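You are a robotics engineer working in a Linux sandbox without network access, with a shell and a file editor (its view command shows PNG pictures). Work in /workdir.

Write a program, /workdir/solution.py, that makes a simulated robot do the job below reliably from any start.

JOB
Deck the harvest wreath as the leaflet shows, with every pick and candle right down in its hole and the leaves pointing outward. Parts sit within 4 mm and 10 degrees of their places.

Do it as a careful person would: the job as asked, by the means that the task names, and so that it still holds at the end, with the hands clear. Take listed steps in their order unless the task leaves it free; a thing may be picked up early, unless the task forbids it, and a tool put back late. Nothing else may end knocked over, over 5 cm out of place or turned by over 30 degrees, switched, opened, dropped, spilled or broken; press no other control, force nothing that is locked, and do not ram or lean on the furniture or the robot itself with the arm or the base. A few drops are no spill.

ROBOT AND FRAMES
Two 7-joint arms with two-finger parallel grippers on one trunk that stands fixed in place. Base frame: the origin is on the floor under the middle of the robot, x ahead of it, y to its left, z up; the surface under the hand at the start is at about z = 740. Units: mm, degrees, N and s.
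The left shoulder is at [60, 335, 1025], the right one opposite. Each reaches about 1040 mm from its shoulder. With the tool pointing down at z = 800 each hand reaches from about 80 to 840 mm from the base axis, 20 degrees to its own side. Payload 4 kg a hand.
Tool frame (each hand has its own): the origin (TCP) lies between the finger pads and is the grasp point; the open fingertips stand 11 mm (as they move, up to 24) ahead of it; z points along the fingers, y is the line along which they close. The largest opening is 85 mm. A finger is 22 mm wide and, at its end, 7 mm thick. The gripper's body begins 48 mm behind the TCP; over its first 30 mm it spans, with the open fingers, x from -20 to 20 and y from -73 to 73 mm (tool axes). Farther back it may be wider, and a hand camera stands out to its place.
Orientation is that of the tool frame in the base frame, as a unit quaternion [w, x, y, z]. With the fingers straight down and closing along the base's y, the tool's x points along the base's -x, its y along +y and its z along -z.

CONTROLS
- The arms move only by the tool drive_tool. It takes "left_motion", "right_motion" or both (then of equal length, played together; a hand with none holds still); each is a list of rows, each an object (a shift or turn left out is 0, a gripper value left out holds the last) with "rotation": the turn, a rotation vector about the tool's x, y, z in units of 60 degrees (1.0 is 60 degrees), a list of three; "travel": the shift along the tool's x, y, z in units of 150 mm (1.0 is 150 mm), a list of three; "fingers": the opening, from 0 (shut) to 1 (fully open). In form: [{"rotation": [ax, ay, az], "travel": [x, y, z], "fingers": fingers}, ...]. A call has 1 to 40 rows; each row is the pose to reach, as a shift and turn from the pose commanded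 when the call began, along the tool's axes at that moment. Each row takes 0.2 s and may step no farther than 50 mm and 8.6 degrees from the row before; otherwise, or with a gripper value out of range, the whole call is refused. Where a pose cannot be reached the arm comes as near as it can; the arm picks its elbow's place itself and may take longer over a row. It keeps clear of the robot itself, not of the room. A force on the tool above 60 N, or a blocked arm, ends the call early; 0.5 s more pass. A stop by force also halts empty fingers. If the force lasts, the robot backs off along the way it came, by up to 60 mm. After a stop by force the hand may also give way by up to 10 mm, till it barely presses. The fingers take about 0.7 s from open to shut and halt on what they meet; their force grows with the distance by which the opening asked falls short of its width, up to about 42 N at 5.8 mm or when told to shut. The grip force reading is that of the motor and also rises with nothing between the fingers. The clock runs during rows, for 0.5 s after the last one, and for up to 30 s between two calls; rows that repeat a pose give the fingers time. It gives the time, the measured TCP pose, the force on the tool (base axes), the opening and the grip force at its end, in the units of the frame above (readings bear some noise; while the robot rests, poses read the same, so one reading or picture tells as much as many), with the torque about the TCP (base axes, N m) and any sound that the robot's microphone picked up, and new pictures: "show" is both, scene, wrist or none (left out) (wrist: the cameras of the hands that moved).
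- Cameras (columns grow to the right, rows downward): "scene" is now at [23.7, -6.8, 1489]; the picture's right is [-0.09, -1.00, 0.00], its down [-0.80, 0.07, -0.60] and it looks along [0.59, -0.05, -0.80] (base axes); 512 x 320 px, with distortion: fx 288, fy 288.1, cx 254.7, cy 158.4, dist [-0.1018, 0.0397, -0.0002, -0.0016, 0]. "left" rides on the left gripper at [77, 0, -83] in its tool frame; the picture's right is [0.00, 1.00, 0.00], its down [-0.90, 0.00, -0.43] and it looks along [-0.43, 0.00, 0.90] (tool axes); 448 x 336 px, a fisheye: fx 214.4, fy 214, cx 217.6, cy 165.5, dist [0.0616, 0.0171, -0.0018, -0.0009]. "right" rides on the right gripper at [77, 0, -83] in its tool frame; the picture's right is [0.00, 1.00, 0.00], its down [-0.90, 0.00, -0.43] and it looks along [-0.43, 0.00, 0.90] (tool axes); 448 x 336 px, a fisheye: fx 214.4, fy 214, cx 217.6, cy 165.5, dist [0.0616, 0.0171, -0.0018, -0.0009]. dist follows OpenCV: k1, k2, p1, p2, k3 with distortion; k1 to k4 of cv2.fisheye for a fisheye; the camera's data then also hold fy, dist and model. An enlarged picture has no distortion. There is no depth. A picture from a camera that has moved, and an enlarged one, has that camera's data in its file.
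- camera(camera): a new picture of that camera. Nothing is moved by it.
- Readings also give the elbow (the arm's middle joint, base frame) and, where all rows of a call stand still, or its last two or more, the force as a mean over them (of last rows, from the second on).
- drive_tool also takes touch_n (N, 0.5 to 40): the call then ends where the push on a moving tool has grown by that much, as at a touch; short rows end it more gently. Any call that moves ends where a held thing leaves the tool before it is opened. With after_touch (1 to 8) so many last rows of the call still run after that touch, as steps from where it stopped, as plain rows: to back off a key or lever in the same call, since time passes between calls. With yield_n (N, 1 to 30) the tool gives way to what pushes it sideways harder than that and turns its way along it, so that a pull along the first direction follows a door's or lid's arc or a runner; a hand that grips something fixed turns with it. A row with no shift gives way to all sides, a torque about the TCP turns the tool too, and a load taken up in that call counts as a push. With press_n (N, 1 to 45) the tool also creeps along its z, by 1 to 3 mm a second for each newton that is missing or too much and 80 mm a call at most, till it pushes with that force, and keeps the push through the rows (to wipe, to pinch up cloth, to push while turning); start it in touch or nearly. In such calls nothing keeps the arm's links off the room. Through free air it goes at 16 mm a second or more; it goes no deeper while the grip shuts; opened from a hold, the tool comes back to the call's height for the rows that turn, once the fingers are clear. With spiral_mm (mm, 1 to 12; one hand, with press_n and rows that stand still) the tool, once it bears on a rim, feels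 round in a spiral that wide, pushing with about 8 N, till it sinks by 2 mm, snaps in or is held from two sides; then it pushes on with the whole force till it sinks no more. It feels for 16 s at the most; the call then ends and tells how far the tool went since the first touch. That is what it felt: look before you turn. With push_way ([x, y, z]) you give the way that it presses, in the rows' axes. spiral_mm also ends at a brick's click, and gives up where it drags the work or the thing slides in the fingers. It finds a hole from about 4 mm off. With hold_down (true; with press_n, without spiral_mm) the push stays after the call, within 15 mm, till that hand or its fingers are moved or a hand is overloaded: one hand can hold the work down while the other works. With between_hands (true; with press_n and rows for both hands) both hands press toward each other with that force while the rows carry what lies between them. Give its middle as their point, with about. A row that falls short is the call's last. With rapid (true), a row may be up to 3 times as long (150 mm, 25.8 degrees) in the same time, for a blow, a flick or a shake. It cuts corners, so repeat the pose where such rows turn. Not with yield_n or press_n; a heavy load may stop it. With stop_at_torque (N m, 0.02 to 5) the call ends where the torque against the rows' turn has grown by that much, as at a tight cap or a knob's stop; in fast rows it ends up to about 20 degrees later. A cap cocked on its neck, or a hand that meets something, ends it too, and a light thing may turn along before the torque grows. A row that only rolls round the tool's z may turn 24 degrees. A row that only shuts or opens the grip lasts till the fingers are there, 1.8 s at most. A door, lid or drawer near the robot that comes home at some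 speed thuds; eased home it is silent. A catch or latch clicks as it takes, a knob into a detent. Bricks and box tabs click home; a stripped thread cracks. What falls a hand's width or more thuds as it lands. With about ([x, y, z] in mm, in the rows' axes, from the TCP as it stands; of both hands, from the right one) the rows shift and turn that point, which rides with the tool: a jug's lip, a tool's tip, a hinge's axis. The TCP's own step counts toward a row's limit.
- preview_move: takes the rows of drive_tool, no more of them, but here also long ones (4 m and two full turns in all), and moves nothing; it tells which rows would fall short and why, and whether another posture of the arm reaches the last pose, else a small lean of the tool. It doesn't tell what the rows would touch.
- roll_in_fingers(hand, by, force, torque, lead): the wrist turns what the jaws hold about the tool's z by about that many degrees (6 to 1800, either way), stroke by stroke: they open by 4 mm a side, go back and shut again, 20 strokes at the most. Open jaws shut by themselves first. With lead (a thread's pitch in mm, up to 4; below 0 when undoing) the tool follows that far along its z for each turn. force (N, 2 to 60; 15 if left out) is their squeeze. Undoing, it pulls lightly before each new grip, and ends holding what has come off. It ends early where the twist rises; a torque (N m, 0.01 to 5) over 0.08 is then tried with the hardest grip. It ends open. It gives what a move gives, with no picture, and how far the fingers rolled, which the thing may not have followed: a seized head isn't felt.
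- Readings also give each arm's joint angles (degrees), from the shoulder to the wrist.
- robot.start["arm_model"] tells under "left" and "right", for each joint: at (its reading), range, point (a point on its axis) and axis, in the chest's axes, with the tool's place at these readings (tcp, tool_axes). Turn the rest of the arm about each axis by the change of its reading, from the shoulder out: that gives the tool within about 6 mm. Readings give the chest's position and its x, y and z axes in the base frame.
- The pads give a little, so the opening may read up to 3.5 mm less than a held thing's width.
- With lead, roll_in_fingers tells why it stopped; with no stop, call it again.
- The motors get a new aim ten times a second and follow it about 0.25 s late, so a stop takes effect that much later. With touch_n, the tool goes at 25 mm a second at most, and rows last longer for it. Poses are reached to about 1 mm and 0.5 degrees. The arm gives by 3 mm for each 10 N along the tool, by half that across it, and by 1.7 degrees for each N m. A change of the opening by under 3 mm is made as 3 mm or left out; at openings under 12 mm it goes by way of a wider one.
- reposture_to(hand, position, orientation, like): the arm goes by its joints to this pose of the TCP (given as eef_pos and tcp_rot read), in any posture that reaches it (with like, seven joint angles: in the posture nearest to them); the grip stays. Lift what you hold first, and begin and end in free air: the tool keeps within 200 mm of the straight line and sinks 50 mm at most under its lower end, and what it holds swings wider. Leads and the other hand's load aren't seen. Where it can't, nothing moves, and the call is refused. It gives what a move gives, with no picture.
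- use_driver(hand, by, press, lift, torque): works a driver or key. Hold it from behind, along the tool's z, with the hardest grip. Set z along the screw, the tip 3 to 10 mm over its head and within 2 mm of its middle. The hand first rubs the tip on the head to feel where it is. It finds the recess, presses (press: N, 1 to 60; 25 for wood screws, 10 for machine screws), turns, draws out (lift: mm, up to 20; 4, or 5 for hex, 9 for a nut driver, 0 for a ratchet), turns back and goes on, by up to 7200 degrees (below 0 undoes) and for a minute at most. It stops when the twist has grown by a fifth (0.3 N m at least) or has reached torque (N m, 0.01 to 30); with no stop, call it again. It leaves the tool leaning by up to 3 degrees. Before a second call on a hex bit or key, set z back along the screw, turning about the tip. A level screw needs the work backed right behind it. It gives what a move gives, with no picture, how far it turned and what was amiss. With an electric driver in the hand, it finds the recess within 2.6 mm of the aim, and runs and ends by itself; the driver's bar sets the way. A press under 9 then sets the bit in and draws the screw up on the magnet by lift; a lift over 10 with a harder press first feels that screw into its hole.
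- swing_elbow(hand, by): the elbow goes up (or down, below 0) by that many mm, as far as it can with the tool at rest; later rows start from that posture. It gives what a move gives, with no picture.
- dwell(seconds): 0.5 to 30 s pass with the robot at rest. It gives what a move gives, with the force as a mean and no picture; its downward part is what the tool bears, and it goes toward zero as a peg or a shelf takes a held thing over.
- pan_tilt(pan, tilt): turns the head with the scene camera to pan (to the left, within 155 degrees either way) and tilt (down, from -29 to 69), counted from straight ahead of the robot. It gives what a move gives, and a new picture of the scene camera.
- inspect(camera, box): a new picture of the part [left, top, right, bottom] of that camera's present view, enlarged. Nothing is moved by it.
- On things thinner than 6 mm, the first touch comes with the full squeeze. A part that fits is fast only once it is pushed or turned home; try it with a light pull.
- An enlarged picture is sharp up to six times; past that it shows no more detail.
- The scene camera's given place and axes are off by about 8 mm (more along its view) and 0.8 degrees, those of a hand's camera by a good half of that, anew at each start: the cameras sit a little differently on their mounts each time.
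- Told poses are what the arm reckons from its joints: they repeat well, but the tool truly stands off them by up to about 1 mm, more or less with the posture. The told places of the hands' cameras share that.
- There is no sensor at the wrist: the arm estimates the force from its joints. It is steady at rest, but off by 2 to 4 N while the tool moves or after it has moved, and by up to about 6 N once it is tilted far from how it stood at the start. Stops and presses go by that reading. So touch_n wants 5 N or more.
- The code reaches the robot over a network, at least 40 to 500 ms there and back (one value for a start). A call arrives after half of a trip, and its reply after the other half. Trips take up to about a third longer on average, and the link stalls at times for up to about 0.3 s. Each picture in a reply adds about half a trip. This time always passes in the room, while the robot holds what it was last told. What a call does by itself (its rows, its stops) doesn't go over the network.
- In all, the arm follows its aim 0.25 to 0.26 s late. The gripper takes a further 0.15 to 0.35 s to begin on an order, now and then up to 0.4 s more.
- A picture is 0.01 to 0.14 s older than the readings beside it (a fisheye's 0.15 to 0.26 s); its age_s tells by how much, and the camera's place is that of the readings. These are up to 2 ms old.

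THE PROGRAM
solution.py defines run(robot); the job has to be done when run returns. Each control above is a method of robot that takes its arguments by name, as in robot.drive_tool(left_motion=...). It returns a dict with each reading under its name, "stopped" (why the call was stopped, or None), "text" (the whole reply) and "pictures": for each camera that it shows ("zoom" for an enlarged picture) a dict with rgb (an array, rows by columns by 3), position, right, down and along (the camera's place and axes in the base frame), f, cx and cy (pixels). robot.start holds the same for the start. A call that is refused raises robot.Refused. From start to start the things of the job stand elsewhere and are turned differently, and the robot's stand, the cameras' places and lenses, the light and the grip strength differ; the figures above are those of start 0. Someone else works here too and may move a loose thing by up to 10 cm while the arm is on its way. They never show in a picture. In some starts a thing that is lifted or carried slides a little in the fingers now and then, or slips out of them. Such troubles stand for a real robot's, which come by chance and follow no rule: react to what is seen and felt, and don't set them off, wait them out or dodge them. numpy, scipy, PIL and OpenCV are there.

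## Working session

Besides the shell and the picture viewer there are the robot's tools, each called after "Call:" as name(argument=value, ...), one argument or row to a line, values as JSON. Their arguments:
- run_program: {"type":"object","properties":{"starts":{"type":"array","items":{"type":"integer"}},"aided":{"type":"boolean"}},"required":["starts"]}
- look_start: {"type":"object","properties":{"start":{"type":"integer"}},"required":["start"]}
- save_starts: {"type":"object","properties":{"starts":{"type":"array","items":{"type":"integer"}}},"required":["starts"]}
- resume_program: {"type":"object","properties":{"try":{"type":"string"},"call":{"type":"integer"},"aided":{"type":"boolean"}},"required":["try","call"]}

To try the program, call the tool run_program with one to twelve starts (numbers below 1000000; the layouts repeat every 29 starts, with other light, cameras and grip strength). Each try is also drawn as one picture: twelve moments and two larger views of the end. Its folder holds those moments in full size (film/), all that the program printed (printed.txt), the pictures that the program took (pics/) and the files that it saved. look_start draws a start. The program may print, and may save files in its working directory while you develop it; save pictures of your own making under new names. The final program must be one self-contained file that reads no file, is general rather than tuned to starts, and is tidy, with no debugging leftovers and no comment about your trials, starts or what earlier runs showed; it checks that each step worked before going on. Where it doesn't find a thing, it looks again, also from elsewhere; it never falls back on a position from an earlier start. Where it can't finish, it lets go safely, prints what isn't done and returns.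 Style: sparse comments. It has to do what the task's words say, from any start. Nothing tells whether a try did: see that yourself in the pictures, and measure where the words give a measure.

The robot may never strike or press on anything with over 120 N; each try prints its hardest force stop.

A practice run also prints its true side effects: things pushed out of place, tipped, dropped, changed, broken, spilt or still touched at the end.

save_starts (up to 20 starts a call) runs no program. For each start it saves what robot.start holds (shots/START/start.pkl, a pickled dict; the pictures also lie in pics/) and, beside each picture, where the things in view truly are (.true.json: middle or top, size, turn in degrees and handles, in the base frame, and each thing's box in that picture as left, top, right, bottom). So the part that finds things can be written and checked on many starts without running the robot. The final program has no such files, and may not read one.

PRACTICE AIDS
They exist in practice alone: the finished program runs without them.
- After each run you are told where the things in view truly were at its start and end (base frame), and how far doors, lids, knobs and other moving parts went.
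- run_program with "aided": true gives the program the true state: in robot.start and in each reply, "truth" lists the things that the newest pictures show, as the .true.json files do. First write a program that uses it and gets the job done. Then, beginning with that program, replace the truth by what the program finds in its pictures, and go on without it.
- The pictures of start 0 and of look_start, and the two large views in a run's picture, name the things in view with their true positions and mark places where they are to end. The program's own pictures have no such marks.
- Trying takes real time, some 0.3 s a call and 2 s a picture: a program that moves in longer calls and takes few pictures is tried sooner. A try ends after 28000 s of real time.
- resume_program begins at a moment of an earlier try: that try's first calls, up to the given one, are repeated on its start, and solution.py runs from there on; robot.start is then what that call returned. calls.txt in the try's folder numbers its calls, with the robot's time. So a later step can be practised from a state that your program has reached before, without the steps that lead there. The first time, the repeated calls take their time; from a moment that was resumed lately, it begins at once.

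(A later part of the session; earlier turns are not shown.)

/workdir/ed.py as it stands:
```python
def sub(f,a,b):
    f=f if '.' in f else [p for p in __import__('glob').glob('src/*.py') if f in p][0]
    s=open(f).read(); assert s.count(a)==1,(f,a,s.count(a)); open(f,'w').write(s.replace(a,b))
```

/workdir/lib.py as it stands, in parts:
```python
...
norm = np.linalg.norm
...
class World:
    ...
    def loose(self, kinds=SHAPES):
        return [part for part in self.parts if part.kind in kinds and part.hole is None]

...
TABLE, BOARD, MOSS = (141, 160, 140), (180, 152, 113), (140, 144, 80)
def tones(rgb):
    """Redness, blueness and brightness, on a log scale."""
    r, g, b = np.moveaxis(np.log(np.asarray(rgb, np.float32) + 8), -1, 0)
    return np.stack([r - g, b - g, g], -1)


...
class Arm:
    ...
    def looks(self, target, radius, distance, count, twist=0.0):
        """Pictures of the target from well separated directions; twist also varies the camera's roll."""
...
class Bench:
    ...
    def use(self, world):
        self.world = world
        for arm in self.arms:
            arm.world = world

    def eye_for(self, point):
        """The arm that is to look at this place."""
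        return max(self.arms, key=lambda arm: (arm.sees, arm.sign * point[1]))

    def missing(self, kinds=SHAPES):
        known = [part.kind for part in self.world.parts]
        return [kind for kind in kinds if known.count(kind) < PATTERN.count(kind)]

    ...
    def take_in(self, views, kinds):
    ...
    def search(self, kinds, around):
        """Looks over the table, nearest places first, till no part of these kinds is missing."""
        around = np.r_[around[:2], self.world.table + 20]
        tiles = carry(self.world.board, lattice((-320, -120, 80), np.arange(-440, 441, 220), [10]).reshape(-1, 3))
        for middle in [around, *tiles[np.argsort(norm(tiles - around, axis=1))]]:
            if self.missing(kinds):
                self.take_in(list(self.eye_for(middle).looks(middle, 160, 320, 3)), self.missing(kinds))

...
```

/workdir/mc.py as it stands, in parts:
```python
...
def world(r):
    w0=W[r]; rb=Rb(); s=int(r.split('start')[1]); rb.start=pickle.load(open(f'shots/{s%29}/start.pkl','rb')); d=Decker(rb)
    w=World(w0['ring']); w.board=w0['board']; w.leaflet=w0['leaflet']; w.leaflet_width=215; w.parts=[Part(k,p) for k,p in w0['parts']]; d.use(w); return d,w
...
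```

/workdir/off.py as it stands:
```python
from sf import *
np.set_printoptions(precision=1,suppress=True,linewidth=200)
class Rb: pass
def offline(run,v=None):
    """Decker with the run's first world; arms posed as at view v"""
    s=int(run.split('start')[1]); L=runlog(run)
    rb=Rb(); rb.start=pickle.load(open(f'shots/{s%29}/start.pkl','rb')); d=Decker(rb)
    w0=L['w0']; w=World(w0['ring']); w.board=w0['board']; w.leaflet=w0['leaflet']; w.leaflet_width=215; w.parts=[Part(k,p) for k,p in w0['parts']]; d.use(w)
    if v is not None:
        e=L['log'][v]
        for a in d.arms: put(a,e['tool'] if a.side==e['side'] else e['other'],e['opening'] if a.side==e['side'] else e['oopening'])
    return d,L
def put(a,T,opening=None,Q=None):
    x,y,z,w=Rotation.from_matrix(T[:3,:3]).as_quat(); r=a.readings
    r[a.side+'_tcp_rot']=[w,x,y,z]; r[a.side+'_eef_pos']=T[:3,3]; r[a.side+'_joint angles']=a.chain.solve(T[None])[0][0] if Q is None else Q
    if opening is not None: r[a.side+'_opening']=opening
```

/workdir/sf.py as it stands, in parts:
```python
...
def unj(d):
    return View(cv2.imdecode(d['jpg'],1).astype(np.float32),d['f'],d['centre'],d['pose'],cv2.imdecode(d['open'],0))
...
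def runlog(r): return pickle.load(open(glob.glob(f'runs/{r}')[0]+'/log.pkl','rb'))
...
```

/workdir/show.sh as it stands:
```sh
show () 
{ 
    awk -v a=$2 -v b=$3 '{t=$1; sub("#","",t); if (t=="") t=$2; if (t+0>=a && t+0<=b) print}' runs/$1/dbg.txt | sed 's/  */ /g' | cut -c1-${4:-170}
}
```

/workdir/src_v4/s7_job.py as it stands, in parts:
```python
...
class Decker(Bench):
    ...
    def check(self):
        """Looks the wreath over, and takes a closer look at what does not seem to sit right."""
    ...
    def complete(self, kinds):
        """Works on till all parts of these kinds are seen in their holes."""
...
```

```bash
cd /workdir; export OMP_NUM_THREADS=1; python sm.py 028; source show.sh; grep -v '^#' runs/028_start171/dbg.txt | sed 's/  */ /g' | cut -c1-150 | head -70; cat sf.py; cat ev.py
```

```text
90(L3) t1202 pick19 rest2 meas10 miss0 reseat0 trouble1 lost0 | OK  leaves 4/5 -2/5 2/5 -4/5 dz 1 ring [605.0, -15.0] | The wreath is decked.
110(L23) t986 pick17 rest1 meas3 miss0 reseat0 trouble0 lost0 | OK  leaves 0/3 0/3 -2/5 0/5 dz 1 ring [672.0, -32.0] | The wreath is decked.
136(L20) t1218 pick18 rest2 meas10 miss0 reseat0 trouble0 lost0 | OK  leaves -2/5 -2/5 -2/5 -2/5 dz 1 ring [702.0, -24.0] | The wreath is decked.
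140(L24) t1152 pick17 rest0 meas5 miss4 reseat0 trouble2 lost0 | OK  leaves 0/5 0/5 2/5 0/4 dz 1 ring [609.0, -68.0] | The wreath is decked.
171(L26) t1602 pick16 rest2 meas6 miss0 reseat0 trouble1 lost0 | BAD beeswax10:e144 dz0 yaw0 t0;beeswax14:e144 dz0 yaw0 t0 leaves -2/5 0/4 -2/4 6/5 dz 1 ring [605.0, -15.0] | Not in place: candle, candle.
182(L8) t948 pick16 rest0 meas3 miss0 reseat0 trouble0 lost0 | OK  leaves 0/5 0/5 0/5 -2/5 dz 1 ring [619.0, -32.0] | The wreath is decked.
194(L20) t1058 pick21 rest2 meas3 miss0 reseat0 trouble3 lost0 | OK  leaves 0/3 -4/4 0/4 -2/5 dz 1 ring [703.0, -24.0] | The wreath is decked.
209(L6) t982 pick18 rest0 meas4 miss1 reseat0 trouble3 lost0 | OK  leaves 0/4 -2/2 2/3 0/1 dz 0 ring [605.0, -15.0] | The wreath is decked.
217(L14) t873 pick16 rest0 meas5 miss3 reseat0 trouble0 lost0 | OK  leaves 2/3 0/3 0/3 -2/4 dz 0 ring [620.0, -19.0] | The wreath is decked.
251(L19) t949 pick18 rest2 meas4 miss0 reseat0 trouble0 lost0 | OK  leaves 2/4 2/4 -2/5 0/5 dz 1 ring [705.0, -65.0] | The wreath is decked.
 122 c 11 v20 f0 add False candle [644.68 259.82 769.04] 14.31 0.31 -3974.37
 122 c 11 v20 f0 add False candle [710.12 260.45 772.03] 9.52 0.37 -2914.59
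 272 c 14 v47 f0 add False candle [645.31 259.62 784.57] 2.39 0.73 478.74
 272 c 15 v47 f0 add False candle [711.04 260.25 773.31] 2.14 0.52 -2133.02
 285 c 15 v50 f0 add False candle [644.98 260.59 788.06] 0.58 0.77 526.96
 388 c 17 v68 f0 add False candle [648.23 240.38 771.56] 4.63 0.42 -3016.82
 388 c 17 v68 f0 add False candle [715.33 245.53 770.78] 11.95 0.33 -3453.84
 404 c 17 v71 f0 set up [604.84 -14.82 775.03] 0.09 14 [ 0.03 -0.13 0.26] [-0.6 0.18 0.08] [-0.17 0.25 -0.19] [ 0.17 -0.25 0.19]
 404 c 18 v71 f0 PICK orange [434.87 120.6 771.26] 0.00 left 0.00 [22.28] direct
 441 c 19 v75 f1 measure [0.94 1. 0.87] [-0.91 -0.27 -0.58] 0.30
 464 c 19 v78 f6 PICK white [558.25 204.59 781.17] 1.33 left 1.33 [7.13] direct
 491 c 20 v82 f7 measure [0.9 0.97 0.78] [-0.1 0.46 -0.4 ] 1.43
 512 c 21 v85 f12 PICK orange [ 445.58 -238.99 771.87] 0.00 right 10.00 [29.15] direct
 557 c 22 v89 f13 measure [1. 0.82 0.93] [ 0.86 0.93 -0.25] 0.29
 573 c 23 v92 f18 PICK white [ 567.38 -231.66 780.62] 2.56 right 2.56 [5.26] direct
 602 c 24 v96 f19 measure [0.97 0.86 1. ] [ 1.28 0.53 -0.66] 0.82
 632 c 25 v102 f24 PICK cone [ 639.66 -205.02 790.2 ] 0.00 right 0.00 [15.04] direct
 662 c 26 v106 f27 PICK cone [ 709.22 -204.89 790.29] 0.00 right 0.00 [17.18] direct
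 700 c 27 v110 f30 PICK cone [640.18 175.43 790.66] 0.00 left 0.00 [14.66] direct
 748 c 27 v114 f33 PICK cone [709.93 175.59 790.47] 0.00 left 10.00 [15.18] direct
 770 c 28 v117 f35 firm 15 13.31
 793 c 31 v121 f36 PICK yellow [570.05 281.11 789.43] 1.88 left 21.40 [8.92] direct
 818 c 31 v124 f38 own 0.53 0.18 0.04 [0.11 0.01 0.12]
 847 c 32 v127 f38 measure [0.84 0.76 0.37] [ 2.13 -0.56 -2.22] 13.14
 859 c 32 v129 f42 firm 13 2.31
 881 c 33 v134 f43 add True yellow [650.19 100.59 795.33] 3.35 0.91 1153.09
 881 c 36 v134 f43 PICK red [494.04 203.76 770.02] 37.48 left 27.79 [12.96] direct
 921 c 37 v138 f46 PICK red [ 418.2 -374.94 748.87] 56.64 right 36.74 [21.57] direct
 969 c 38 v142 f49 PICK yellow [ 560.44 -380.63 749.04] 56.90 right 15.43 [11.18] REST
 987 c 38 v143 f50 lay down
 1014 c 39 v146 f50 add True yellow [391.48 -22.28 748.59] 56.60 0.88 1321.39
 1014 c 40 v146 f50 PICK yellow [391.48 -22.28 748.59] 56.60 left 28.63 [9.09] direct
 1057 c 41 v149 f52 own 0.51 0.30 0.06 [-0.26 -0.01 -0.17]
 1086 c 41 v152 f52 measure [0.89 0.91 0.63] [-2.17 0.39 -2.06] 1.98
 1086 c 41 v152 f55 lay down
 1142 c 43 v155 f55 add True yellow [397.98 -24.31 747.74] 56.12 0.96 1391.02
 1142 c 44 v155 f55 PICK yellow [397.98 -24.31 747.74] 56.12 right 36.21 [12.76] direct
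 1214 c 45 v165 f58 add False candle [ 552.33 -129.63 808.44] 39.08 0.32 352.37
 1237 c 46 v168 f58 add False candle [ 563.69 -130.8 793.44] 39.10 0.23 -1326.36
 1284 c 47 v177 f58 add False candle [710.7 260.29 771.94] 2.62 0.45 -2578.46
 1284 c 47 v177 f58 add False candle [645.59 259.7 772.46] 3.23 0.46 -2359.37
 1398 c 50 v198 f58 add False candle [712.24 258.34 789.79] 9.09 0.26 112.16
 1486 c 52 v213 f58 PICK candle [ 644.98 -290.3 789.07] 0.00 right 0.00 [16.01] direct
 1506 c 52 v215 f59 rims [2] [2] 1.78
 1518 c 52 v217 f61 PICK candle [ 710.27 -290.37 789.29] 0.00 right 0.00 [36.42] direct
 1561 c 54 v224 f64 seat yellow 13 [ 1.38 -1.78 6.56] 0.80
 1588 c 55 v228 f64 add True yellow [650.65 101.24 794.47] 4.46 0.91 1179.96
 1588 c 55 v228 f64 TROUBLE a step could not be finished
 1602 c 56 v228 f64 END
# show fits / views of a run: sf.py run f:1-5,9 v:3,4 [cols] [size]
from ld import *
import sys
def unj(d):
    return View(cv2.imdecode(d['jpg'],1).astype(np.float32),d['f'],d['centre'],d['pose'],cv2.imdecode(d['open'],0))
def rng(t):
    o=[]
    for a in t.split(','):
        b=list(map(int,a.split('-'))); o+=range(b[0],b[-1]+1)
    return o
def runlog(r): return pickle.load(open(glob.glob(f'runs/{r}')[0]+'/log.pkl','rb'))
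if __name__=='__main__':
    L=runlog(sys.argv[1]); ims=[];lab=[]; num=[int(a) for a in sys.argv[2:] if ':' not in a]; cols,size=(num+[6,250][len(num):])
    for a in sys.argv[2:]:
        if ':' not in a: continue
        for i in rng(a[2:]):
            e=L['fits' if a[0]=='f' else 'log'][i]; v=unj(e['view']); k=size/max(v.rgb.shape[:2])
            im=bgr(v.rgb); 
            im=cv2.resize(im,None,fx=k,fy=k,interpolation=cv2.INTER_CUBIC if k>1 else cv2.INTER_AREA)
            cs,_=cv2.findContours(cv2.resize(v.open,im.shape[1::-1],interpolation=0),cv2.RETR_LIST,cv2.CHAIN_APPROX_NONE); cv2.drawContours(im,cs,-1,(0,0,255),1)
            if a[0]=='f': draw(im,v,Part(e['kind'],e['pose']),e['sunk'],scale=k)
            ims.append(im); lab.append(f"{a[0]}{i} {e['tag']}")
    montage(ims,'v/a.png',cols,labels=lab)
# offline perception evaluation on logged runs: ev.py survey|check|confirm RUNGLOB...
from off import *
import lib,os
from multiprocessing import Pool
NAME=dict(orange='orange',white='white',cone='pine',red='red',yellow='yellow',candle='beeswax')
def centre(p):
    S=p.shape.surface; return carry(p.pose,(S.min(0)+S.max(0))/2)
def survey(run):
    d,L=offline(run); w=d.world; w.parts=[]; s=int(run.split('start')[1])
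    views=[unj(e['view']) for e in L['log'] if e['tag']=='survey']
    d.examine=lambda part:None
    d.take_in(views,d.missing()); T=truth(s); out=[]; errs=[]
    for p in w.parts:
        c=[t for t in T if t['name'].startswith(NAME[p.kind])]; t=min(c,key=lambda t:norm(t['centre']-centre(p))); e=centre(p)-t['centre']
        if p.kind=='cone' and norm(e)>50: continue
        if p.kind=='candle': errs.append(f'{e[2]:+.0f}/{norm(e[:2]):.0f}/{p.quality:.1f}')
        elif p.kind=='cone': errs.append(f'c{p.quality:.1f}')
        if norm(e)>(4.5 if p.kind=='candle' else 8) or p.quality<0.6: out.append(f'{p.kind} {e} t{p.tilt:.0f}/{t["tilt"]} q{p.quality:.2f} e{p.evidence:.0f}')
    return f'{run} missing {d.missing()} '+' '.join(sorted(errs))+' | '+'; '.join(out)
def check(run):
    d,L=offline(run); w=d.world; w.ring=L['ring']; t=[x for f in L['final'] for x in f if 'ring' in x['name']][0]
    views=[unj(e['view']) for e in L['log'] if e['tag']=='check'][-3:]; o={}
    for h,k in enumerate(PATTERN):
        shape=SHAPES[k]; seat=w.seat(h)
        sights=[Sight(v,shape,carry(seat,shape.middle),0.5,slack=0.5) for v in views]
        pose,sh=refine(sights,seat,shape.depth,trust=(3,3,3,4,4,10)); o.setdefault(k,[]).append(np.r_[w.seating(Part(k,pose),h)[:2],sh.mean()])
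    return run+' '+' '.join(f'{k[:3]} {np.max(v,0)[0]:.1f} {np.min(v,0)[1]:+.1f}..{np.max(v,0)[1]:+.1f} q{np.min(v,0)[2]:.2f}' for k,v in o.items() if k in('candle','cone','white'))
def confirm(run):
    L=runlog(run); o={}
    for f in L['fits']:
        if f['tag'] in('confirm','own') and f['kind'] in('cone','candle'):
            shape=SHAPES[f['kind']]; s=Sight(unj(f['view']),shape,carry(f['pose'],shape.middle),f['grain'],f['slack'])
            pose,(sh,)=refine([s],f['pose'],f['sunk'],(4,3,2,2),(1,1,0.7,1,1,2)); o.setdefault(f['kind']+f['tag'][0],[]).append(sh)
    return run+' '+' '.join(f'{k} {np.sort(v)[:2].round(2).tolist()} {np.mean(v):.2f}' for k,v in sorted(o.items()))
if __name__=='__main__':
    runs=[os.path.basename(r) for g in sys.argv[2:] for r in sorted(glob.glob('runs/'+g+'*'))]
    with Pool(2) as P:
        for o in P.imap(globals()[sys.argv[1]],runs): print(o)
```

```bash
cd /workdir && export OMP_NUM_THREADS=1; python sf.py 028_start171 v:9-11,17-19,47-49 f:35-37 4 330
```

```text
(no output)
```

View /workdir/v/a.png

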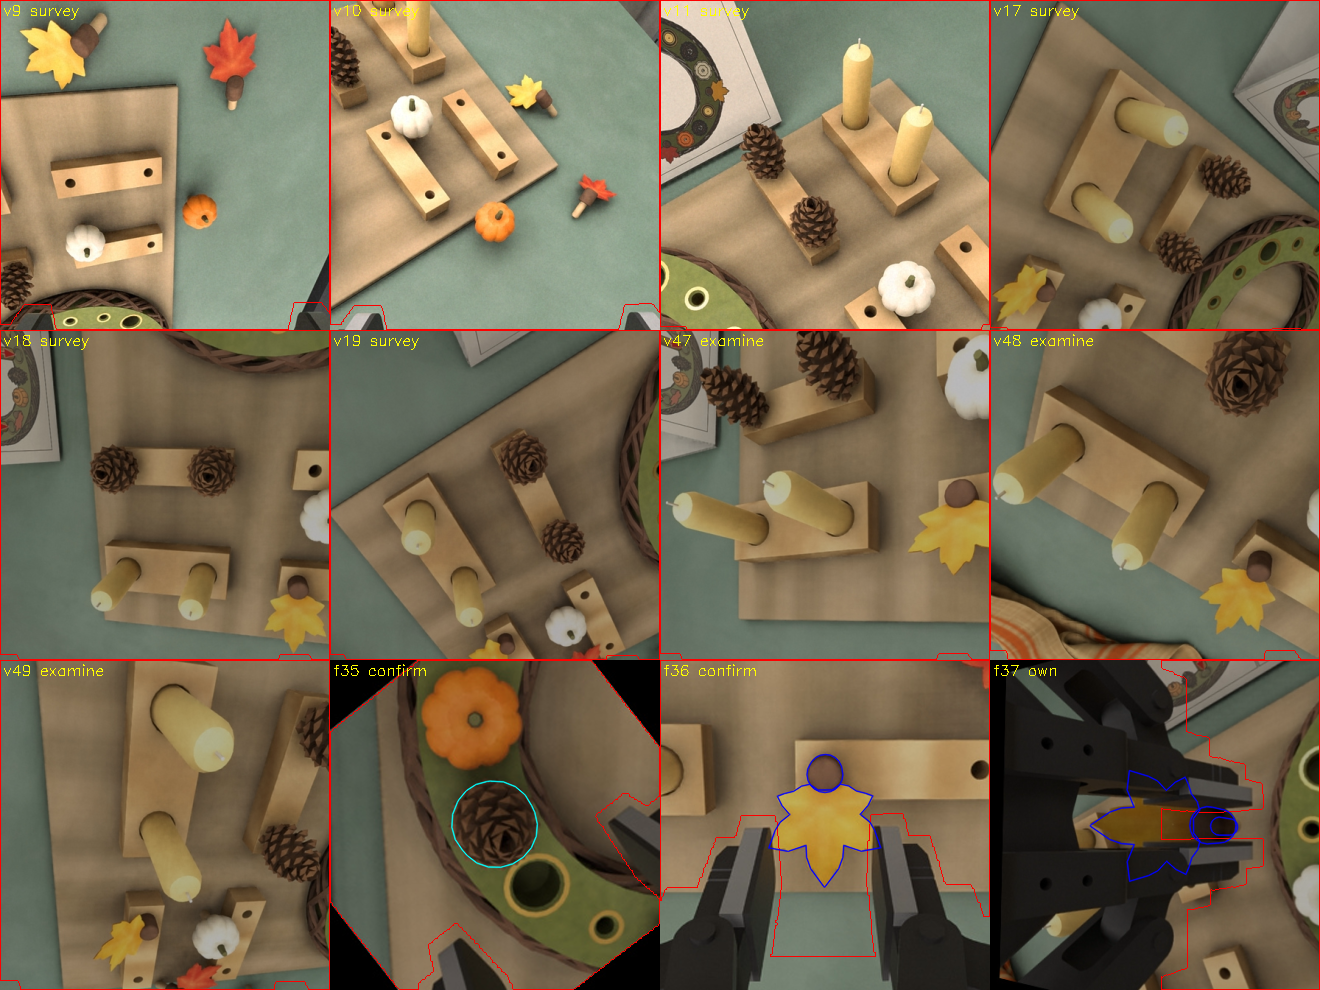

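```bash
cd /workdir && cat > t11.py <<'EOF'
from off import *
import lib,os
from multiprocessing import Pool
def expo(rgb):
    usual=np.array([TABLE,BOARD,MOSS],float); gain=np.ones(3); pixels=rgb[::6,::6].reshape(-1,3)+1.0
    for reach in (0.1,0.06,0.05):
        apart=norm((tones(pixels*gain)[:,None]-tones(usual))*(1,1,0.12),axis=-1); plain=apart.min(1)<reach
        if plain.mean()>0.05: gain=np.median(usual[apart.argmin(1)[plain]]/pixels[plain],0)
    return gain.mean()
def f(run):
    L=runlog(run); o=''
    for side in('left','right'):
        for tag in('calibrate','survey','confirm','check'):
            g=[expo(unj(e['view']).rgb) for e in L['log'] if e['tag']==tag and e['side']==side][:12]
            o+=' %s %s'%(tag[:3],'%.2f-%.2f-%.2f'%tuple(np.percentile(g,[0,50,100])) if g else '-'*14)
        o+=' |'
    return run+o
runs=[os.path.basename(r) for g in ('014','017','028') for r in sorted(glob.glob('runs/'+g+'*'))]
with Pool(2) as P:
    for o in P.imap(f,runs): print(o)
EOF
export OMP_NUM_THREADS=1; python t11.py
```

```text
014_start59 cal 0.88-0.89-0.92 sur 0.80-0.90-0.94 con 0.84-0.91-1.01 che 0.79-0.87-0.96 | cal 0.90-0.92-0.97 sur 0.98-1.03-1.11 con 0.94-1.04-1.15 che 0.84-0.94-1.05 |
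014_start60 cal 1.00-1.02-1.06 sur 0.99-1.05-1.12 con 1.02-1.13-1.27 che 1.07-1.09-1.11 | cal 0.86-0.95-0.97 sur 0.94-1.02-1.06 con 0.94-1.07-1.18 che 0.98-1.00-1.05 |
014_start61 cal 0.90-0.95-1.06 sur 0.91-1.03-1.05 con 0.90-1.05-1.10 che 1.02-1.03-1.07 | cal 0.96-1.04-1.06 sur 1.03-1.13-1.21 con 1.15-1.21-1.33 che 1.06-1.14-1.21 |
014_start62 cal 0.88-0.91-0.94 sur 0.81-0.88-0.94 con 0.88-0.91-1.00 che 0.87-0.92-1.01 | cal 0.98-1.04-1.04 sur 1.03-1.07-1.12 con 1.11-1.15-1.41 che 0.93-1.04-1.15 |
014_start63 cal 0.89-0.93-0.96 sur 0.92-0.98-1.05 con 0.92-1.01-1.11 che 0.92-0.98-1.11 | cal 0.87-0.94-1.02 sur 0.95-1.03-1.11 con 0.98-1.05-1.14 che 0.95-0.97-1.03 |
014_start64 cal 1.07-1.14-1.20 sur 1.05-1.14-1.19 con 1.11-1.20-1.41 che 1.10-1.16-1.34 | cal 0.92-0.95-1.04 sur 0.97-1.06-1.13 con 1.04-1.13-1.44 che 0.98-1.00-1.09 |
014_start65 cal 0.91-0.97-1.01 sur 0.78-0.92-0.99 con 0.86-0.95-1.06 che 0.88-0.96-1.03 | cal 0.92-0.93-0.98 sur 0.93-1.00-1.04 con 0.90-1.04-1.11 che 0.90-0.95-1.04 |
014_start66 cal 0.96-1.04-1.07 sur 0.94-1.06-1.12 con 0.99-1.07-1.15 che 1.07-1.13-1.16 | cal 0.98-1.01-1.07 sur 1.05-1.12-1.21 con 1.02-1.13-1.28 che 0.94-1.01-1.07 |
014_start67 cal 0.99-1.10-1.13 sur 1.02-1.04-1.12 con 1.04-1.15-1.36 che 1.11-1.16-1.22 | cal 1.07-1.14-1.17 sur 1.15-1.19-1.28 con 1.14-1.26-1.46 che 1.05-1.16-1.19 |
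014_start68 cal 1.04-1.10-1.18 sur 1.09-1.20-1.22 con 1.10-1.22-1.32 che 1.15-1.16-1.29 | cal 0.88-0.92-0.93 sur 0.97-1.02-1.09 con 0.93-1.07-1.12 che 0.97-1.00-1.06 |
017_start69 cal 0.90-0.95-0.97 sur 0.85-0.98-1.00 con 0.91-1.05-1.19 che 0.94-0.99-1.10 | cal 0.87-0.94-1.03 sur 0.99-1.03-1.09 con 0.96-1.00-1.16 che 0.94-0.98-1.07 |
017_start70 cal 0.81-0.85-0.91 sur 0.70-0.80-0.82 con 0.75-0.90-1.10 che 0.77-0.83-0.93 | cal 0.90-0.95-1.00 sur 0.91-1.07-1.15 con 0.89-1.06-1.22 che 0.93-0.95-1.00 |
017_start71 cal 0.83-0.87-0.96 sur 0.81-0.90-0.96 con 0.86-0.94-1.07 che 0.85-0.88-0.93 | cal 0.89-1.01-1.12 sur 0.97-1.09-1.18 con 0.90-1.15-1.30 che 1.01-1.04-1.06 |
017_start72 cal 0.84-0.88-0.97 sur 0.82-0.91-1.02 con 0.88-0.99-1.11 che 0.90-0.97-1.01 | cal 0.88-0.89-0.95 sur 1.01-1.03-1.06 con 0.99-1.05-1.17 che 0.89-0.95-0.99 |
017_start73 cal 0.79-0.91-0.94 sur 0.81-0.94-0.99 con 0.89-0.97-1.09 che 0.90-0.95-1.03 | cal 0.85-0.89-0.91 sur 0.91-0.95-1.02 con 0.89-1.03-1.11 che 0.86-0.94-1.02 |
017_start74 cal 0.89-0.96-1.00 sur 0.87-0.92-1.10 con 0.93-1.03-1.14 che 0.93-0.96-1.04 | cal 0.88-0.97-0.99 sur 1.01-1.05-1.11 con 1.01-1.10-1.19 che 0.89-0.98-1.05 |
017_start75 cal 0.88-0.98-1.08 sur 0.90-0.94-0.96 con 0.90-1.02-1.13 che 0.90-0.98-1.05 | cal 0.92-0.92-0.94 sur 1.02-1.06-1.09 con 0.96-1.08-1.20 che 0.94-0.98-1.02 |
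017_start76 cal 0.90-0.97-1.01 sur 0.84-0.94-0.98 con 0.91-1.05-1.21 che 0.98-1.00-1.01 | cal 0.94-0.99-1.05 sur 1.03-1.13-1.25 con 1.08-1.17-1.27 che 1.02-1.04-1.14 |
017_start77 cal 0.87-0.93-0.95 sur 0.85-0.92-1.09 con 0.87-0.99-1.11 che 0.99-1.05-1.09 | cal 0.89-0.93-1.01 sur 0.99-1.04-1.06 con 0.99-1.07-1.19 che 0.88-0.94-1.03 |
017_start78 cal 0.85-0.97-1.00 sur 0.88-1.01-1.03 con 0.93-1.05-1.11 che 0.93-1.01-1.04 | cal 0.90-0.94-0.96 sur 0.92-1.02-1.12 con 0.88-1.03-1.14 che 0.88-0.94-1.05 |
028_start110 cal 0.96-1.01-1.12 sur 0.99-1.05-1.19 con 0.97-1.09-1.25 che 1.05-1.09-1.13 | cal 0.83-0.89-0.92 sur 0.95-1.04-1.12 con 0.86-1.02-1.20 che 0.85-0.92-0.96 |
028_start136 cal 0.96-1.13-1.19 sur -------------- con -------------- che -------------- | cal 0.83-0.95-1.03 sur 0.88-0.95-1.10 con 0.92-1.02-1.20 che 0.88-0.99-1.04 |
028_start140 cal 0.88-0.93-1.00 sur 0.84-0.92-0.95 con 0.90-0.96-1.06 che 0.89-0.93-1.08 | cal 0.76-0.76-0.82 sur 0.81-0.88-0.94 con 0.70-0.87-0.92 che 0.80-0.82-0.83 |
028_start171 cal 1.37-1.42-1.56 sur 1.28-1.46-1.52 con 1.27-1.56-1.80 che 1.41-1.41-1.44 | cal 0.89-0.97-1.05 sur 0.98-1.07-1.20 con 1.01-1.10-1.21 che 0.89-0.98-1.05 |
028_start182 cal 1.09-1.10-1.14 sur 1.09-1.20-1.25 con 1.07-1.21-1.39 che 1.13-1.17-1.34 | cal 0.94-1.01-1.03 sur 0.97-1.08-1.15 con 1.03-1.16-1.28 che 0.92-1.01-1.07 |
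028_start194 cal 0.90-0.94-1.07 sur 0.90-0.99-1.04 con 0.95-1.03-1.14 che 0.99-1.00-1.08 | cal 0.76-0.78-0.90 sur 0.84-0.88-0.90 con 0.75-0.86-0.97 che 0.77-0.81-0.85 |
028_start209 cal 1.14-1.24-1.30 sur 1.05-1.16-1.30 con 1.18-1.32-1.43 che 1.21-1.27-1.36 | cal 0.93-1.02-1.07 sur 0.96-1.11-1.17 con 1.03-1.11-1.31 che 0.93-1.04-1.05 |
028_start217 cal 0.83-0.96-0.98 sur 0.84-0.93-0.98 con 0.87-0.95-1.09 che 0.94-0.98-0.99 | cal 0.89-0.96-0.99 sur 0.96-1.05-1.13 con 0.99-1.08-1.24 che 0.96-0.98-1.08 |
028_start251 cal 0.92-0.97-1.01 sur 0.89-1.04-1.09 con 0.97-1.10-1.24 che 0.97-1.00-1.05 | cal 0.81-0.92-0.94 sur 0.89-1.00-1.05 con 0.88-1.02-1.14 che 0.90-0.97-1.00 |
028_start90 cal 1.00-1.10-1.15 sur 0.99-1.14-1.27 con 1.06-1.16-1.35 che 1.10-1.13-1.18 | cal 0.67-0.68-0.69 sur -------------- con -------------- che -------------- |
```

```bash
cd /workdir && cat > t12.py <<'EOF'
from ev import *
from t11x import expo
import ev,sys
def scaled(v,g):
    v.rgb=np.minimum(v.rgb*(1+(g-1)*(1-(v.rgb/255)**6)),255).astype(np.float32); return v
def views_of(L,mode,tags):
    cam={s:np.median([expo(unj(e['view']).rgb) for e in L['log'] if e['tag']=='calibrate' and e['side']==s][:1]) for s in('left','right')}
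    out=[]
    for e in L['log']:
        if e['tag'] in tags:
            v=unj(e['view']); g={'none':1,'cam':cam[e['side']]/0.96,'view':expo(v.rgb)/1.03}[mode]
            out.append(scaled(v,g))
    return out
def f(a):
    run,mode=a
    d,L=offline(run); w=d.world; w.parts=[]; d.examine=lambda part:None
    d.take_in(views_of(L,mode,['survey']),d.missing())
    return run,mode,d.missing(),[(p.kind,p.quality,p.evidence) for p in w.parts]
runs=[os.path.basename(r) for g in ('014','017','028') for r in sorted(glob.glob('runs/'+g+'*'))]
R={}
with Pool(2) as P:
    for run,mode,miss,parts in P.imap(f,[(r,m) for r in runs for m in('none','cam','view')]):
        if miss: print(run,mode,miss)
        for k,q,e in parts: R.setdefault((k,mode),[]).append((q,e))
for k in sorted(R): a=np.array(R[k]); print(k,len(a),np.percentile(a[:,0],[0,5,50]).round(2).tolist(),np.percentile(a[:,1],[0,5,50]).round())
EOF
sed -n '1,/return gain.mean/p' t11.py > t11x.py; export OMP_NUM_THREADS=1; time python t12.py
```

```text
014_start65 none ['orange']
014_start65 cam ['orange']
017_start70 none ['orange']
017_start70 cam ['candle']
017_start70 view ['candle']
017_start73 none ['yellow']
017_start73 cam ['yellow']
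017_start73 view ['yellow']
028_start171 none ['candle']
('candle', 'cam') 119 [0.75, 0.85, 0.99] [622. 785. 946.]
('candle', 'none') 118 [0.68, 0.87, 0.99] [705. 820. 941.]
('candle', 'view') 118 [0.82, 0.88, 0.99] [747. 852. 962.]
('cone', 'cam') 120 [0.63, 0.76, 0.87] [759. 840. 983.]
('cone', 'none') 120 [0.64, 0.75, 0.88] [739. 833. 984.]
('cone', 'view') 120 [0.63, 0.77, 0.88] [763. 851. 989.]
('orange', 'cam') 59 [0.75, 0.85, 0.95] [ 899. 1129. 1287.]
('orange', 'none') 58 [0.75, 0.85, 0.95] [ 971. 1103. 1282.]
('orange', 'view') 60 [0.83, 0.87, 0.94] [ 950. 1152. 1295.]
('red', 'cam') 60 [0.78, 0.81, 0.88] [1137. 1158. 1372.]
('red', 'none') 60 [0.78, 0.81, 0.88] [1086. 1164. 1364.]
('red', 'view') 60 [0.75, 0.82, 0.88] [1112. 1130. 1374.]
('white', 'cam') 60 [0.73, 0.78, 0.9] [ 952. 1132. 1260.]
('white', 'none') 60 [0.76, 0.79, 0.89] [1098. 1144. 1263.]
('white', 'view') 60 [0.77, 0.79, 0.89] [1042. 1097. 1256.]
('yellow', 'cam') 59 [0.75, 0.79, 0.88] [ 776.  832. 1234.]
('yellow', 'none') 59 [0.73, 0.76, 0.87] [ 607.  884. 1210.]
('yellow', 'view') 59 [0.76, 0.8, 0.88] [ 802.  950. 1236.]
real	5m33.372s
user	10m49.232s
sys	0m3.821s
```

```bash
cd /workdir && sed -i "s/'view':expo(v.rgb)\/1.03}/'view':expo(v.rgb)\/1.03,'up':max(expo(v.rgb)\/1.03,0.95)}/; s/for m in('none','cam','view')/for m in('up',)/; s/('014','017','028')/('014','017','018','028')/" t12.py && export OMP_NUM_THREADS=1 && time python t12.py
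```

```text
014_start65 up ['orange']
017_start73 up ['yellow']
018_start86 up ['red']
('candle', 'up') 156 [0.69, 0.87, 0.99] [738. 869. 963.]
('cone', 'up') 156 [0.64, 0.76, 0.88] [763. 842. 988.]
('orange', 'up') 77 [0.58, 0.83, 0.95] [ 734. 1138. 1289.]
('red', 'up') 77 [0.79, 0.81, 0.88] [ 974. 1147. 1378.]
('white', 'up') 78 [0.75, 0.8, 0.9] [1098. 1152. 1265.]
('yellow', 'up') 77 [0.7, 0.78, 0.88] [ 718.  853. 1237.]
real	2m19.290s
user	4m26.128s
sys	0m1.922s
```

```bash
cd /workdir && python - <<'EOF'
from ed import sub
sub('s2','''    """The picture without its colour cast, starting from a rough gain."""''','''    """The picture without its colour cast, and brightened if it is dark, starting from a rough gain."""''')
sub('s2','''    return (rgb * (1 + (gain / gain.mean() - 1) * (1 - (rgb / 255) ** 6))).astype(np.float32)''','''    gain = gain * max(0.97, 0.95 / gain.mean())
    return np.minimum(rgb * (1 + (gain - 1) * (1 - (rgb / 255) ** 6)), 255).astype(np.float32)''')
EOF
python sm.py 028 -v | grep -v "^171" | cut -c1-140 | awk '/^[0-9]/{p=($1~/^(140|217|209|194|90)\(/)} p'
```

```text
90(L3) t1202 pick19 rest2 meas10 miss0 reseat0 trouble1 lost0 | OK  leaves 4/5 -2/5 2/5 -4/5 dz 1 ring [605.0, -15.0] | The wreath is decked
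      695 v74 f25 TROUBLE the red leaf has moved
140(L24) t1152 pick17 rest0 meas5 miss4 reseat0 trouble2 lost0 | OK  leaves 0/5 0/5 2/5 0/4 dz 1 ring [609.0, -68.0] | The wreath is decked.
      301 v33 f10 rims [1 2 3 4] [1 2 3 4 5 9] 1.52
      334 v36 f13 stop right stopped in row 17 (right hand): the held thing left the tool; the commanded pose is now th [ 411.87 -195.4
      338 v36 f13 TROUBLE the orange pumpkin slipped
      341 v36 f13 TROUBLE the orange pumpkin slipped
      441 v50 f17 rims [ 0 1 2 14 15] [ 0 1 2 3 13 14 15] 2.60
      441 v51 f18 own 0.55 0.13 0.41 [-0.01 -0.14 0.13]
      492 v60 f23 rims [ 1 2 3 5 6 7 9 10 11 13 14 15] [ 1 2 3 5 6 7 9 10 11 13 14 15] 1.67
      637 v75 f34 insert 15 12.81 [-0.3 -0.11] [-7.6 1.4 16.3]
      670 v80 f38 insert 15 14.17 [ 0.1 -0.23] [-2.9 -1. -0.4]
      675 v80 f38 insert 15 15.77 [ 1.2 -0.53] [-2.7 -0.6 0. ]
      952 v106 f53 insert 2 16.08 [0.19 0.69] [-2. -0.9 3.5]
      818 v124 f38 own 0.53 0.18 0.04 [0.11 0.01 0.12]
      1057 v149 f52 own 0.51 0.30 0.06 [-0.26 -0.01 -0.17]
      1506 v215 f59 rims [2] [2] 1.78
      1561 v224 f64 seat yellow 13 [ 1.38 -1.78 6.56] 0.80
      1588 v228 f64 TROUBLE a step could not be finished
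194(L20) t1058 pick21 rest2 meas3 miss0 reseat0 trouble3 lost0 | OK  leaves 0/3 -4/4 0/4 -2/5 dz 1 ring [703.0, -24.0] | The wreath is decke
      244 v32 f10 stop right stopped in row 6 (right hand): the held thing left the tool; the commanded pose is now the [ 538.41 -281.9
      246 v32 f10 TROUBLE the orange pumpkin slipped
      651 v83 f41 stop right stopped in row 12 (right hand): the held thing left the tool; the commanded pose is now th [ 574.81 -364.7
      654 v83 f41 TROUBLE the red leaf slipped
      745 v95 f43 stop right stopped in row 6 (right hand): the held thing left the tool; the commanded pose is now the [499.41 -21.59 
      747 v95 f43 TROUBLE the red leaf slipped
      873 v108 f48 rims [ 9 10] [ 6 9 10] 1.82
209(L6) t982 pick18 rest0 meas4 miss1 reseat0 trouble3 lost0 | OK  leaves 0/4 -2/2 2/3 0/1 dz 0 ring [605.0, -15.0] | The wreath is decked.
      260 v33 f10 stop right stopped in row 13 (right hand): the held thing left the tool; the commanded pose is now th [391.11 -0.43 8
      263 v33 f10 TROUBLE the orange pumpkin slipped
      267 v33 f10 TROUBLE the orange pumpkin slipped
      435 v58 f23 rims [1 2 3] [1 2 3] 1.85
      465 v62 f26 rims [5 6 7 9] [5 6 7 9] 1.65
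      578 v76 f35 TROUBLE the yellow leaf has moved
      671 v86 f40 insert 5 15.57 [-0.01 -0.6 ] [-1.1 -0.9 1.2]
      794 v98 f49 rims [13] [10 13 14] 1.57
      953 v117 f61 rims [6] [6] 1.96
217(L14) t873 pick16 rest0 meas5 miss3 reseat0 trouble0 lost0 | OK  leaves 2/3 0/3 0/3 -2/4 dz 0 ring [620.0, -19.0] | The wreath is decked.
      226 v33 f11 insert 12 15.92 [0.18 0.34] [0.9 2.6 1.9]
      249 v38 f15 insert 12 17.17 [0.43 0.42] [0.4 2.1 1.6]
      253 v38 f15 insert 12 16.67 [1.83 0.22] [-0.3 2.6 0.6]
```

```bash
cd /workdir && python - <<'EOF'
from ed import sub
sub('s6','''        self.head = robot.start['pictures']['scene']
        self.use(''','''        self.head, self.vain_searches = robot.start['pictures']['scene'], 0
        self.use(''')
sub('s6','''        """Takes a part into the world if the pictures leave no doubt and its place is not another's."""
        if part is None or part.quality < 0.55 or part.evidence < 600:''','''        """Takes a part into the world if the pictures bear it out and its place is not another's."""
        if part is None or part.quality < 0.55 or part.evidence < 600 - 120 * min(self.vain_searches, 2):''')
sub('s6','''                self.take_in(list(self.eye_for(middle).looks(middle, 160, 320, 3)), self.missing(kinds))
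''','''                self.take_in(list(self.eye_for(middle).looks(middle, 160, 320, 3)), self.missing(kinds))
        self.vain_searches += bool(self.missing(kinds))
''')
sub('s7','''        world = self.world
        if not world.loose(kinds):
            self.check()
        askew''','''        world = self.world
        if not world.loose(kinds):
            self.check()
        while self.missing(kinds) and not world.loose(kinds) and self.vain_searches < 3:
            self.search(kinds, world.ring[:3, 3])
        askew''')
sub('s7','''            self.search(kinds, self.world.ring[:3, 3])
            self.complete(kinds)''','''            self.complete(kinds)''')
sub('s1','(4.5, 2.8, 6.5)','(4.5, 2.8, 6.0)')
EOF
sed -n '/def check/,/def free_hand/p' src/s7_job.py | head -20; ./build.sh dev.py hook1.py; python -c "import solution"
```

```text
    def check(self):
        """Looks the wreath over, and takes a closer look at what does not seem to sit right."""
        world = self.world
        seated = [part for part in world.parts if part.hole is not None]
        arm = min(self.arms, key=lambda arm: (not arm.sees, norm(arm.tool[:3, 3] - world.ring[:3, 3])))
        views = list(arm.looks(world.ring[:3, 3] + 20 * UP, 165, 310, 3))
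        if world.empty_holes() and not any(self.follow_ring(view) for view in views):
            self.find_ring_again(arm)
            views = list(arm.looks(world.ring[:3, 3] + 20 * UP, 165, 310, 3))
        for part in seated:
            seat = world.seat(part.hole)
            sights = [Sight(view, part.shape, carry(seat, part.shape.middle), 0.5, slack=0.5) for view in views]
            pose, shares = refine(sights, seat, part.shape.depth, trust=(3, 3, 3, 4, 4, 10))
            part.quality = shares.mean() if views else 0.0
            if part.quality > 0.4:
                part.pose = pose
        seen = [part for part in seated if part.quality > 0.4]
        if len(seen) < len(seated) / 2:
            raise Trouble('the wreath was not made out')
        if not world.empty_holes():
```

Call:
run_program(
  starts=[88,89,171],
  aided=true,
)

```text
start 88: the program ran to its end; ended at 2132 s after 1121 calls; force stops 0; side effects: none; picture: runs/029_start88/film.png
truly, at the start (base frame, mm): vine wreath ring middle [603.0, -7.0, 762.0], turned -90.0 degrees; beeswax candle middle [645.0, 267.0, 792.0], turned -90.0 degrees; red leaf pick middle [474.0, 232.0, 750.0], turned 112.0 degrees; orange pumpkin pick middle [401.0, 187.0, 766.0], turned 57.0 degrees; pine cone pick middle [640.0, 182.0, 783.0], turned -90.0 degrees; beeswax candle middle [710.0, 267.0, 792.0], turned -90.0 degrees; yellow leaf pick middle [570.0, 286.0, 779.0], turned 0.0 degrees; white pumpkin pick middle [570.0, 183.0, 777.0], turned -90.0 degrees; pine cone pick middle [710.0, 182.0, 783.0], turned -90.0 degrees; beeswax candle middle [641.0, -283.0, 792.0], turned -90.0 degrees; red leaf pick middle [535.0, -410.0, 745.0], turned -98.0 degrees; orange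 pumpkin pick middle [467.0, -233.0, 775.0], turned 149.0 degrees; pine cone pick middle [637.0, -198.0, 783.0], turned -90.0 degrees; beeswax candle middle [706.0, -283.0, 792.0], turned -90.0 degrees; yellow leaf pick middle [566.0, -300.0, 779.0], turned 180.0 degrees; white pumpkin pick middle [567.0, -197.0, 777.0], turned -90.0 degrees
truly, at the end (base frame, mm): vine wreath ring middle [604.0, -9.0, 762.0], turned -90.0 degrees; beeswax candle middle [532.0, 64.0, 797.0], turned -140.0 degrees; red leaf pick middle [493.0, 39.0, 784.0], turned 65.0 degrees; orange pumpkin pick middle [502.0, -8.0, 783.0], turned 56.0 degrees; pine cone pick middle [566.0, 86.0, 789.0], turned -118.0 degrees; beeswax candle middle [532.0, -81.0, 797.0], turned -129.0 degrees; yellow leaf pick middle [652.0, 102.0, 784.0], turned -26.0 degrees; white pumpkin pick middle [604.0, 94.0, 783.0], turned -62.0 degrees; pine cone pick middle [699.0, 30.0, 789.0], turned -130.0 degrees; beeswax candle middle [676.0, -82.0, 797.0], turned 37.0 degrees; red leaf pick middle [716.0, -56.0, 784.0], turned -114.0 degrees; orange pumpkin pick middle [706.0, -9.0, 783.0], turned -96.0 degrees; pine cone pick middle [510.0, -47.0, 789.0], turned -85.0 degrees; beeswax candle middle [677.0, 64.0, 797.0], turned 41.0 degrees; yellow leaf pick middle [557.0, -120.0, 784.0], turned 156.0 degrees; white pumpkin pick middle [604.0, -110.0, 783.0], turned -76.0 degrees
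Trying again, as the orange pumpkin slipped.
Trying again, as the orange pumpkin slipped.
Trying again, as the fingers met something at the pine cone.
Trying again, as there is no room to take the candle.
Trying again, as there is no room to take the candle.
The wreath is decked.

start 89: the program ran to its end; ended at 1966 s after 1032 calls; force stops 0; side effects: none; picture: runs/029_start89/film.png
truly, at the start (base frame, mm): vine wreath ring middle [605.0, -15.0, 762.0], turned -90.0 degrees; beeswax candle middle [645.0, 260.0, 792.0], turned -90.0 degrees; red leaf pick middle [444.0, 243.0, 749.0], turned -131.0 degrees; orange pumpkin pick middle [439.0, 135.0, 766.0], turned -156.0 degrees; pine cone pick middle [640.0, 175.0, 783.0], turned -90.0 degrees; beeswax candle middle [710.0, 260.0, 792.0], turned -90.0 degrees; yellow leaf pick middle [561.0, 262.0, 772.0], turned 173.0 degrees; white pumpkin pick middle [549.0, 194.0, 776.0], turned -30.0 degrees; pine cone pick middle [710.0, 175.0, 783.0], turned -90.0 degrees; beeswax candle middle [645.0, -290.0, 792.0], turned -90.0 degrees; red leaf pick middle [430.0, -351.0, 745.0], turned -107.0 degrees; orange pumpkin pick middle [458.0, -243.0, 766.0], turned -126.0 degrees; pine cone pick middle [640.0, -205.0, 783.0], turned -90.0 degrees; beeswax candle middle [710.0, -290.0, 792.0], turned -90.0 degrees; yellow leaf pick middle [570.0, -308.0, 779.0], turned -180.0 degrees; white pumpkin pick middle [585.0, -186.0, 777.0], turned -115.0 degrees
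truly, at the end (base frame, mm): vine wreath ring middle [615.0, -21.0, 762.0], turned -92.0 degrees; beeswax candle middle [689.0, 49.0, 797.0], turned 15.0 degrees; red leaf pick middle [725.0, -70.0, 784.0], turned -113.0 degrees; orange pumpkin pick middle [512.0, -18.0, 783.0], turned -61.0 degrees; pine cone pick middle [519.0, -58.0, 789.0], turned 64.0 degrees; beeswax candle middle [544.0, 53.0, 797.0], turned -100.0 degrees; yellow leaf pick middle [663.0, 90.0, 784.0], turned -21.0 degrees; white pumpkin pick middle [617.0, 81.0, 783.0], turned -100.0 degrees; pine cone pick middle [710.0, 15.0, 789.0], turned -90.0 degrees; beeswax candle middle [685.0, -95.0, 797.0], turned -89.0 degrees; red leaf pick middle [503.0, 27.0, 784.0], turned 71.0 degrees; orange pumpkin pick middle [716.0, -23.0, 783.0], turned -70.0 degrees; pine cone pick middle [578.0, 74.0, 789.0], turned -130.0 degrees; beeswax candle middle [540.0, -91.0, 797.0], turned 5.0 degrees; yellow leaf pick middle [566.0, -132.0, 784.0], turned 159.0 degrees; white pumpkin pick middle [611.0, -123.0, 783.0], turned -124.0 degrees
Trying again, as the yellow leaf has moved.
Trying again, as there is no room to take the candle.
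Trying again, as there is no room to take the candle.
Trying again, as the candle has moved.
The wreath is decked.

start 171: the program ran to its end; ended at 2152 s after 1151 calls; force stops 0; side effects: none; picture: runs/029_start171/film.png
truly, at the start (base frame, mm): vine wreath ring middle [605.0, -15.0, 762.0], turned -90.0 degrees; beeswax candle middle [645.0, 260.0, 792.0], turned -90.0 degrees; red leaf pick middle [489.0, 211.0, 763.0], turned -141.0 degrees; orange pumpkin pick middle [435.0, 121.0, 766.0], turned 161.0 degrees; pine cone pick middle [640.0, 175.0, 783.0], turned -90.0 degrees; beeswax candle middle [710.0, 260.0, 792.0], turned -90.0 degrees; yellow leaf pick middle [570.0, 278.0, 779.0], turned 0.0 degrees; white pumpkin pick middle [558.0, 204.0, 775.0], turned 11.0 degrees; pine cone pick middle [710.0, 175.0, 783.0], turned -90.0 degrees; beeswax candle middle [645.0, -290.0, 792.0], turned -90.0 degrees; red leaf pick middle [416.0, -364.0, 745.0], turned -168.0 degrees; orange pumpkin pick middle [446.0, -239.0, 766.0], turned -59.0 degrees; pine cone pick middle [640.0, -205.0, 783.0], turned -90.0 degrees; beeswax candle middle [710.0, -290.0, 792.0], turned -90.0 degrees; yellow leaf pick middle [552.0, -386.0, 745.0], turned -64.0 degrees; white pumpkin pick middle [568.0, -232.0, 775.0], turned -40.0 degrees
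truly, at the end (base frame, mm): vine wreath ring middle [608.0, -18.0, 762.0], turned -90.0 degrees; beeswax candle middle [680.0, 53.0, 797.0], turned -67.0 degrees; red leaf pick middle [498.0, 30.0, 785.0], turned 64.0 degrees; orange pumpkin pick middle [506.0, -18.0, 783.0], turned -110.0 degrees; pine cone pick middle [570.0, 77.0, 789.0], turned 25.0 degrees; beeswax candle middle [537.0, 54.0, 797.0], turned -109.0 degrees; yellow leaf pick middle [654.0, 94.0, 785.0], turned -21.0 degrees; white pumpkin pick middle [608.0, 84.0, 783.0], turned 102.0 degrees; pine cone pick middle [513.0, -57.0, 789.0], turned -6.0 degrees; beeswax candle middle [535.0, -89.0, 797.0], turned 2.0 degrees; red leaf pick middle [719.0, -65.0, 784.0], turned -113.0 degrees; orange pumpkin pick middle [710.0, -18.0, 783.0], turned -32.0 degrees; pine cone pick middle [702.0, 20.0, 789.0], turned -52.0 degrees; beeswax candle middle [679.0, -91.0, 797.0], turned -108.0 degrees; yellow leaf pick middle [561.0, -127.0, 785.0], turned 156.0 degrees; white pumpkin pick middle [607.0, -120.0, 783.0], turned 74.0 degrees
Trying again, as there is no room to take the candle.
Trying again, as there is no room to take the candle.
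The wreath is decked.
```

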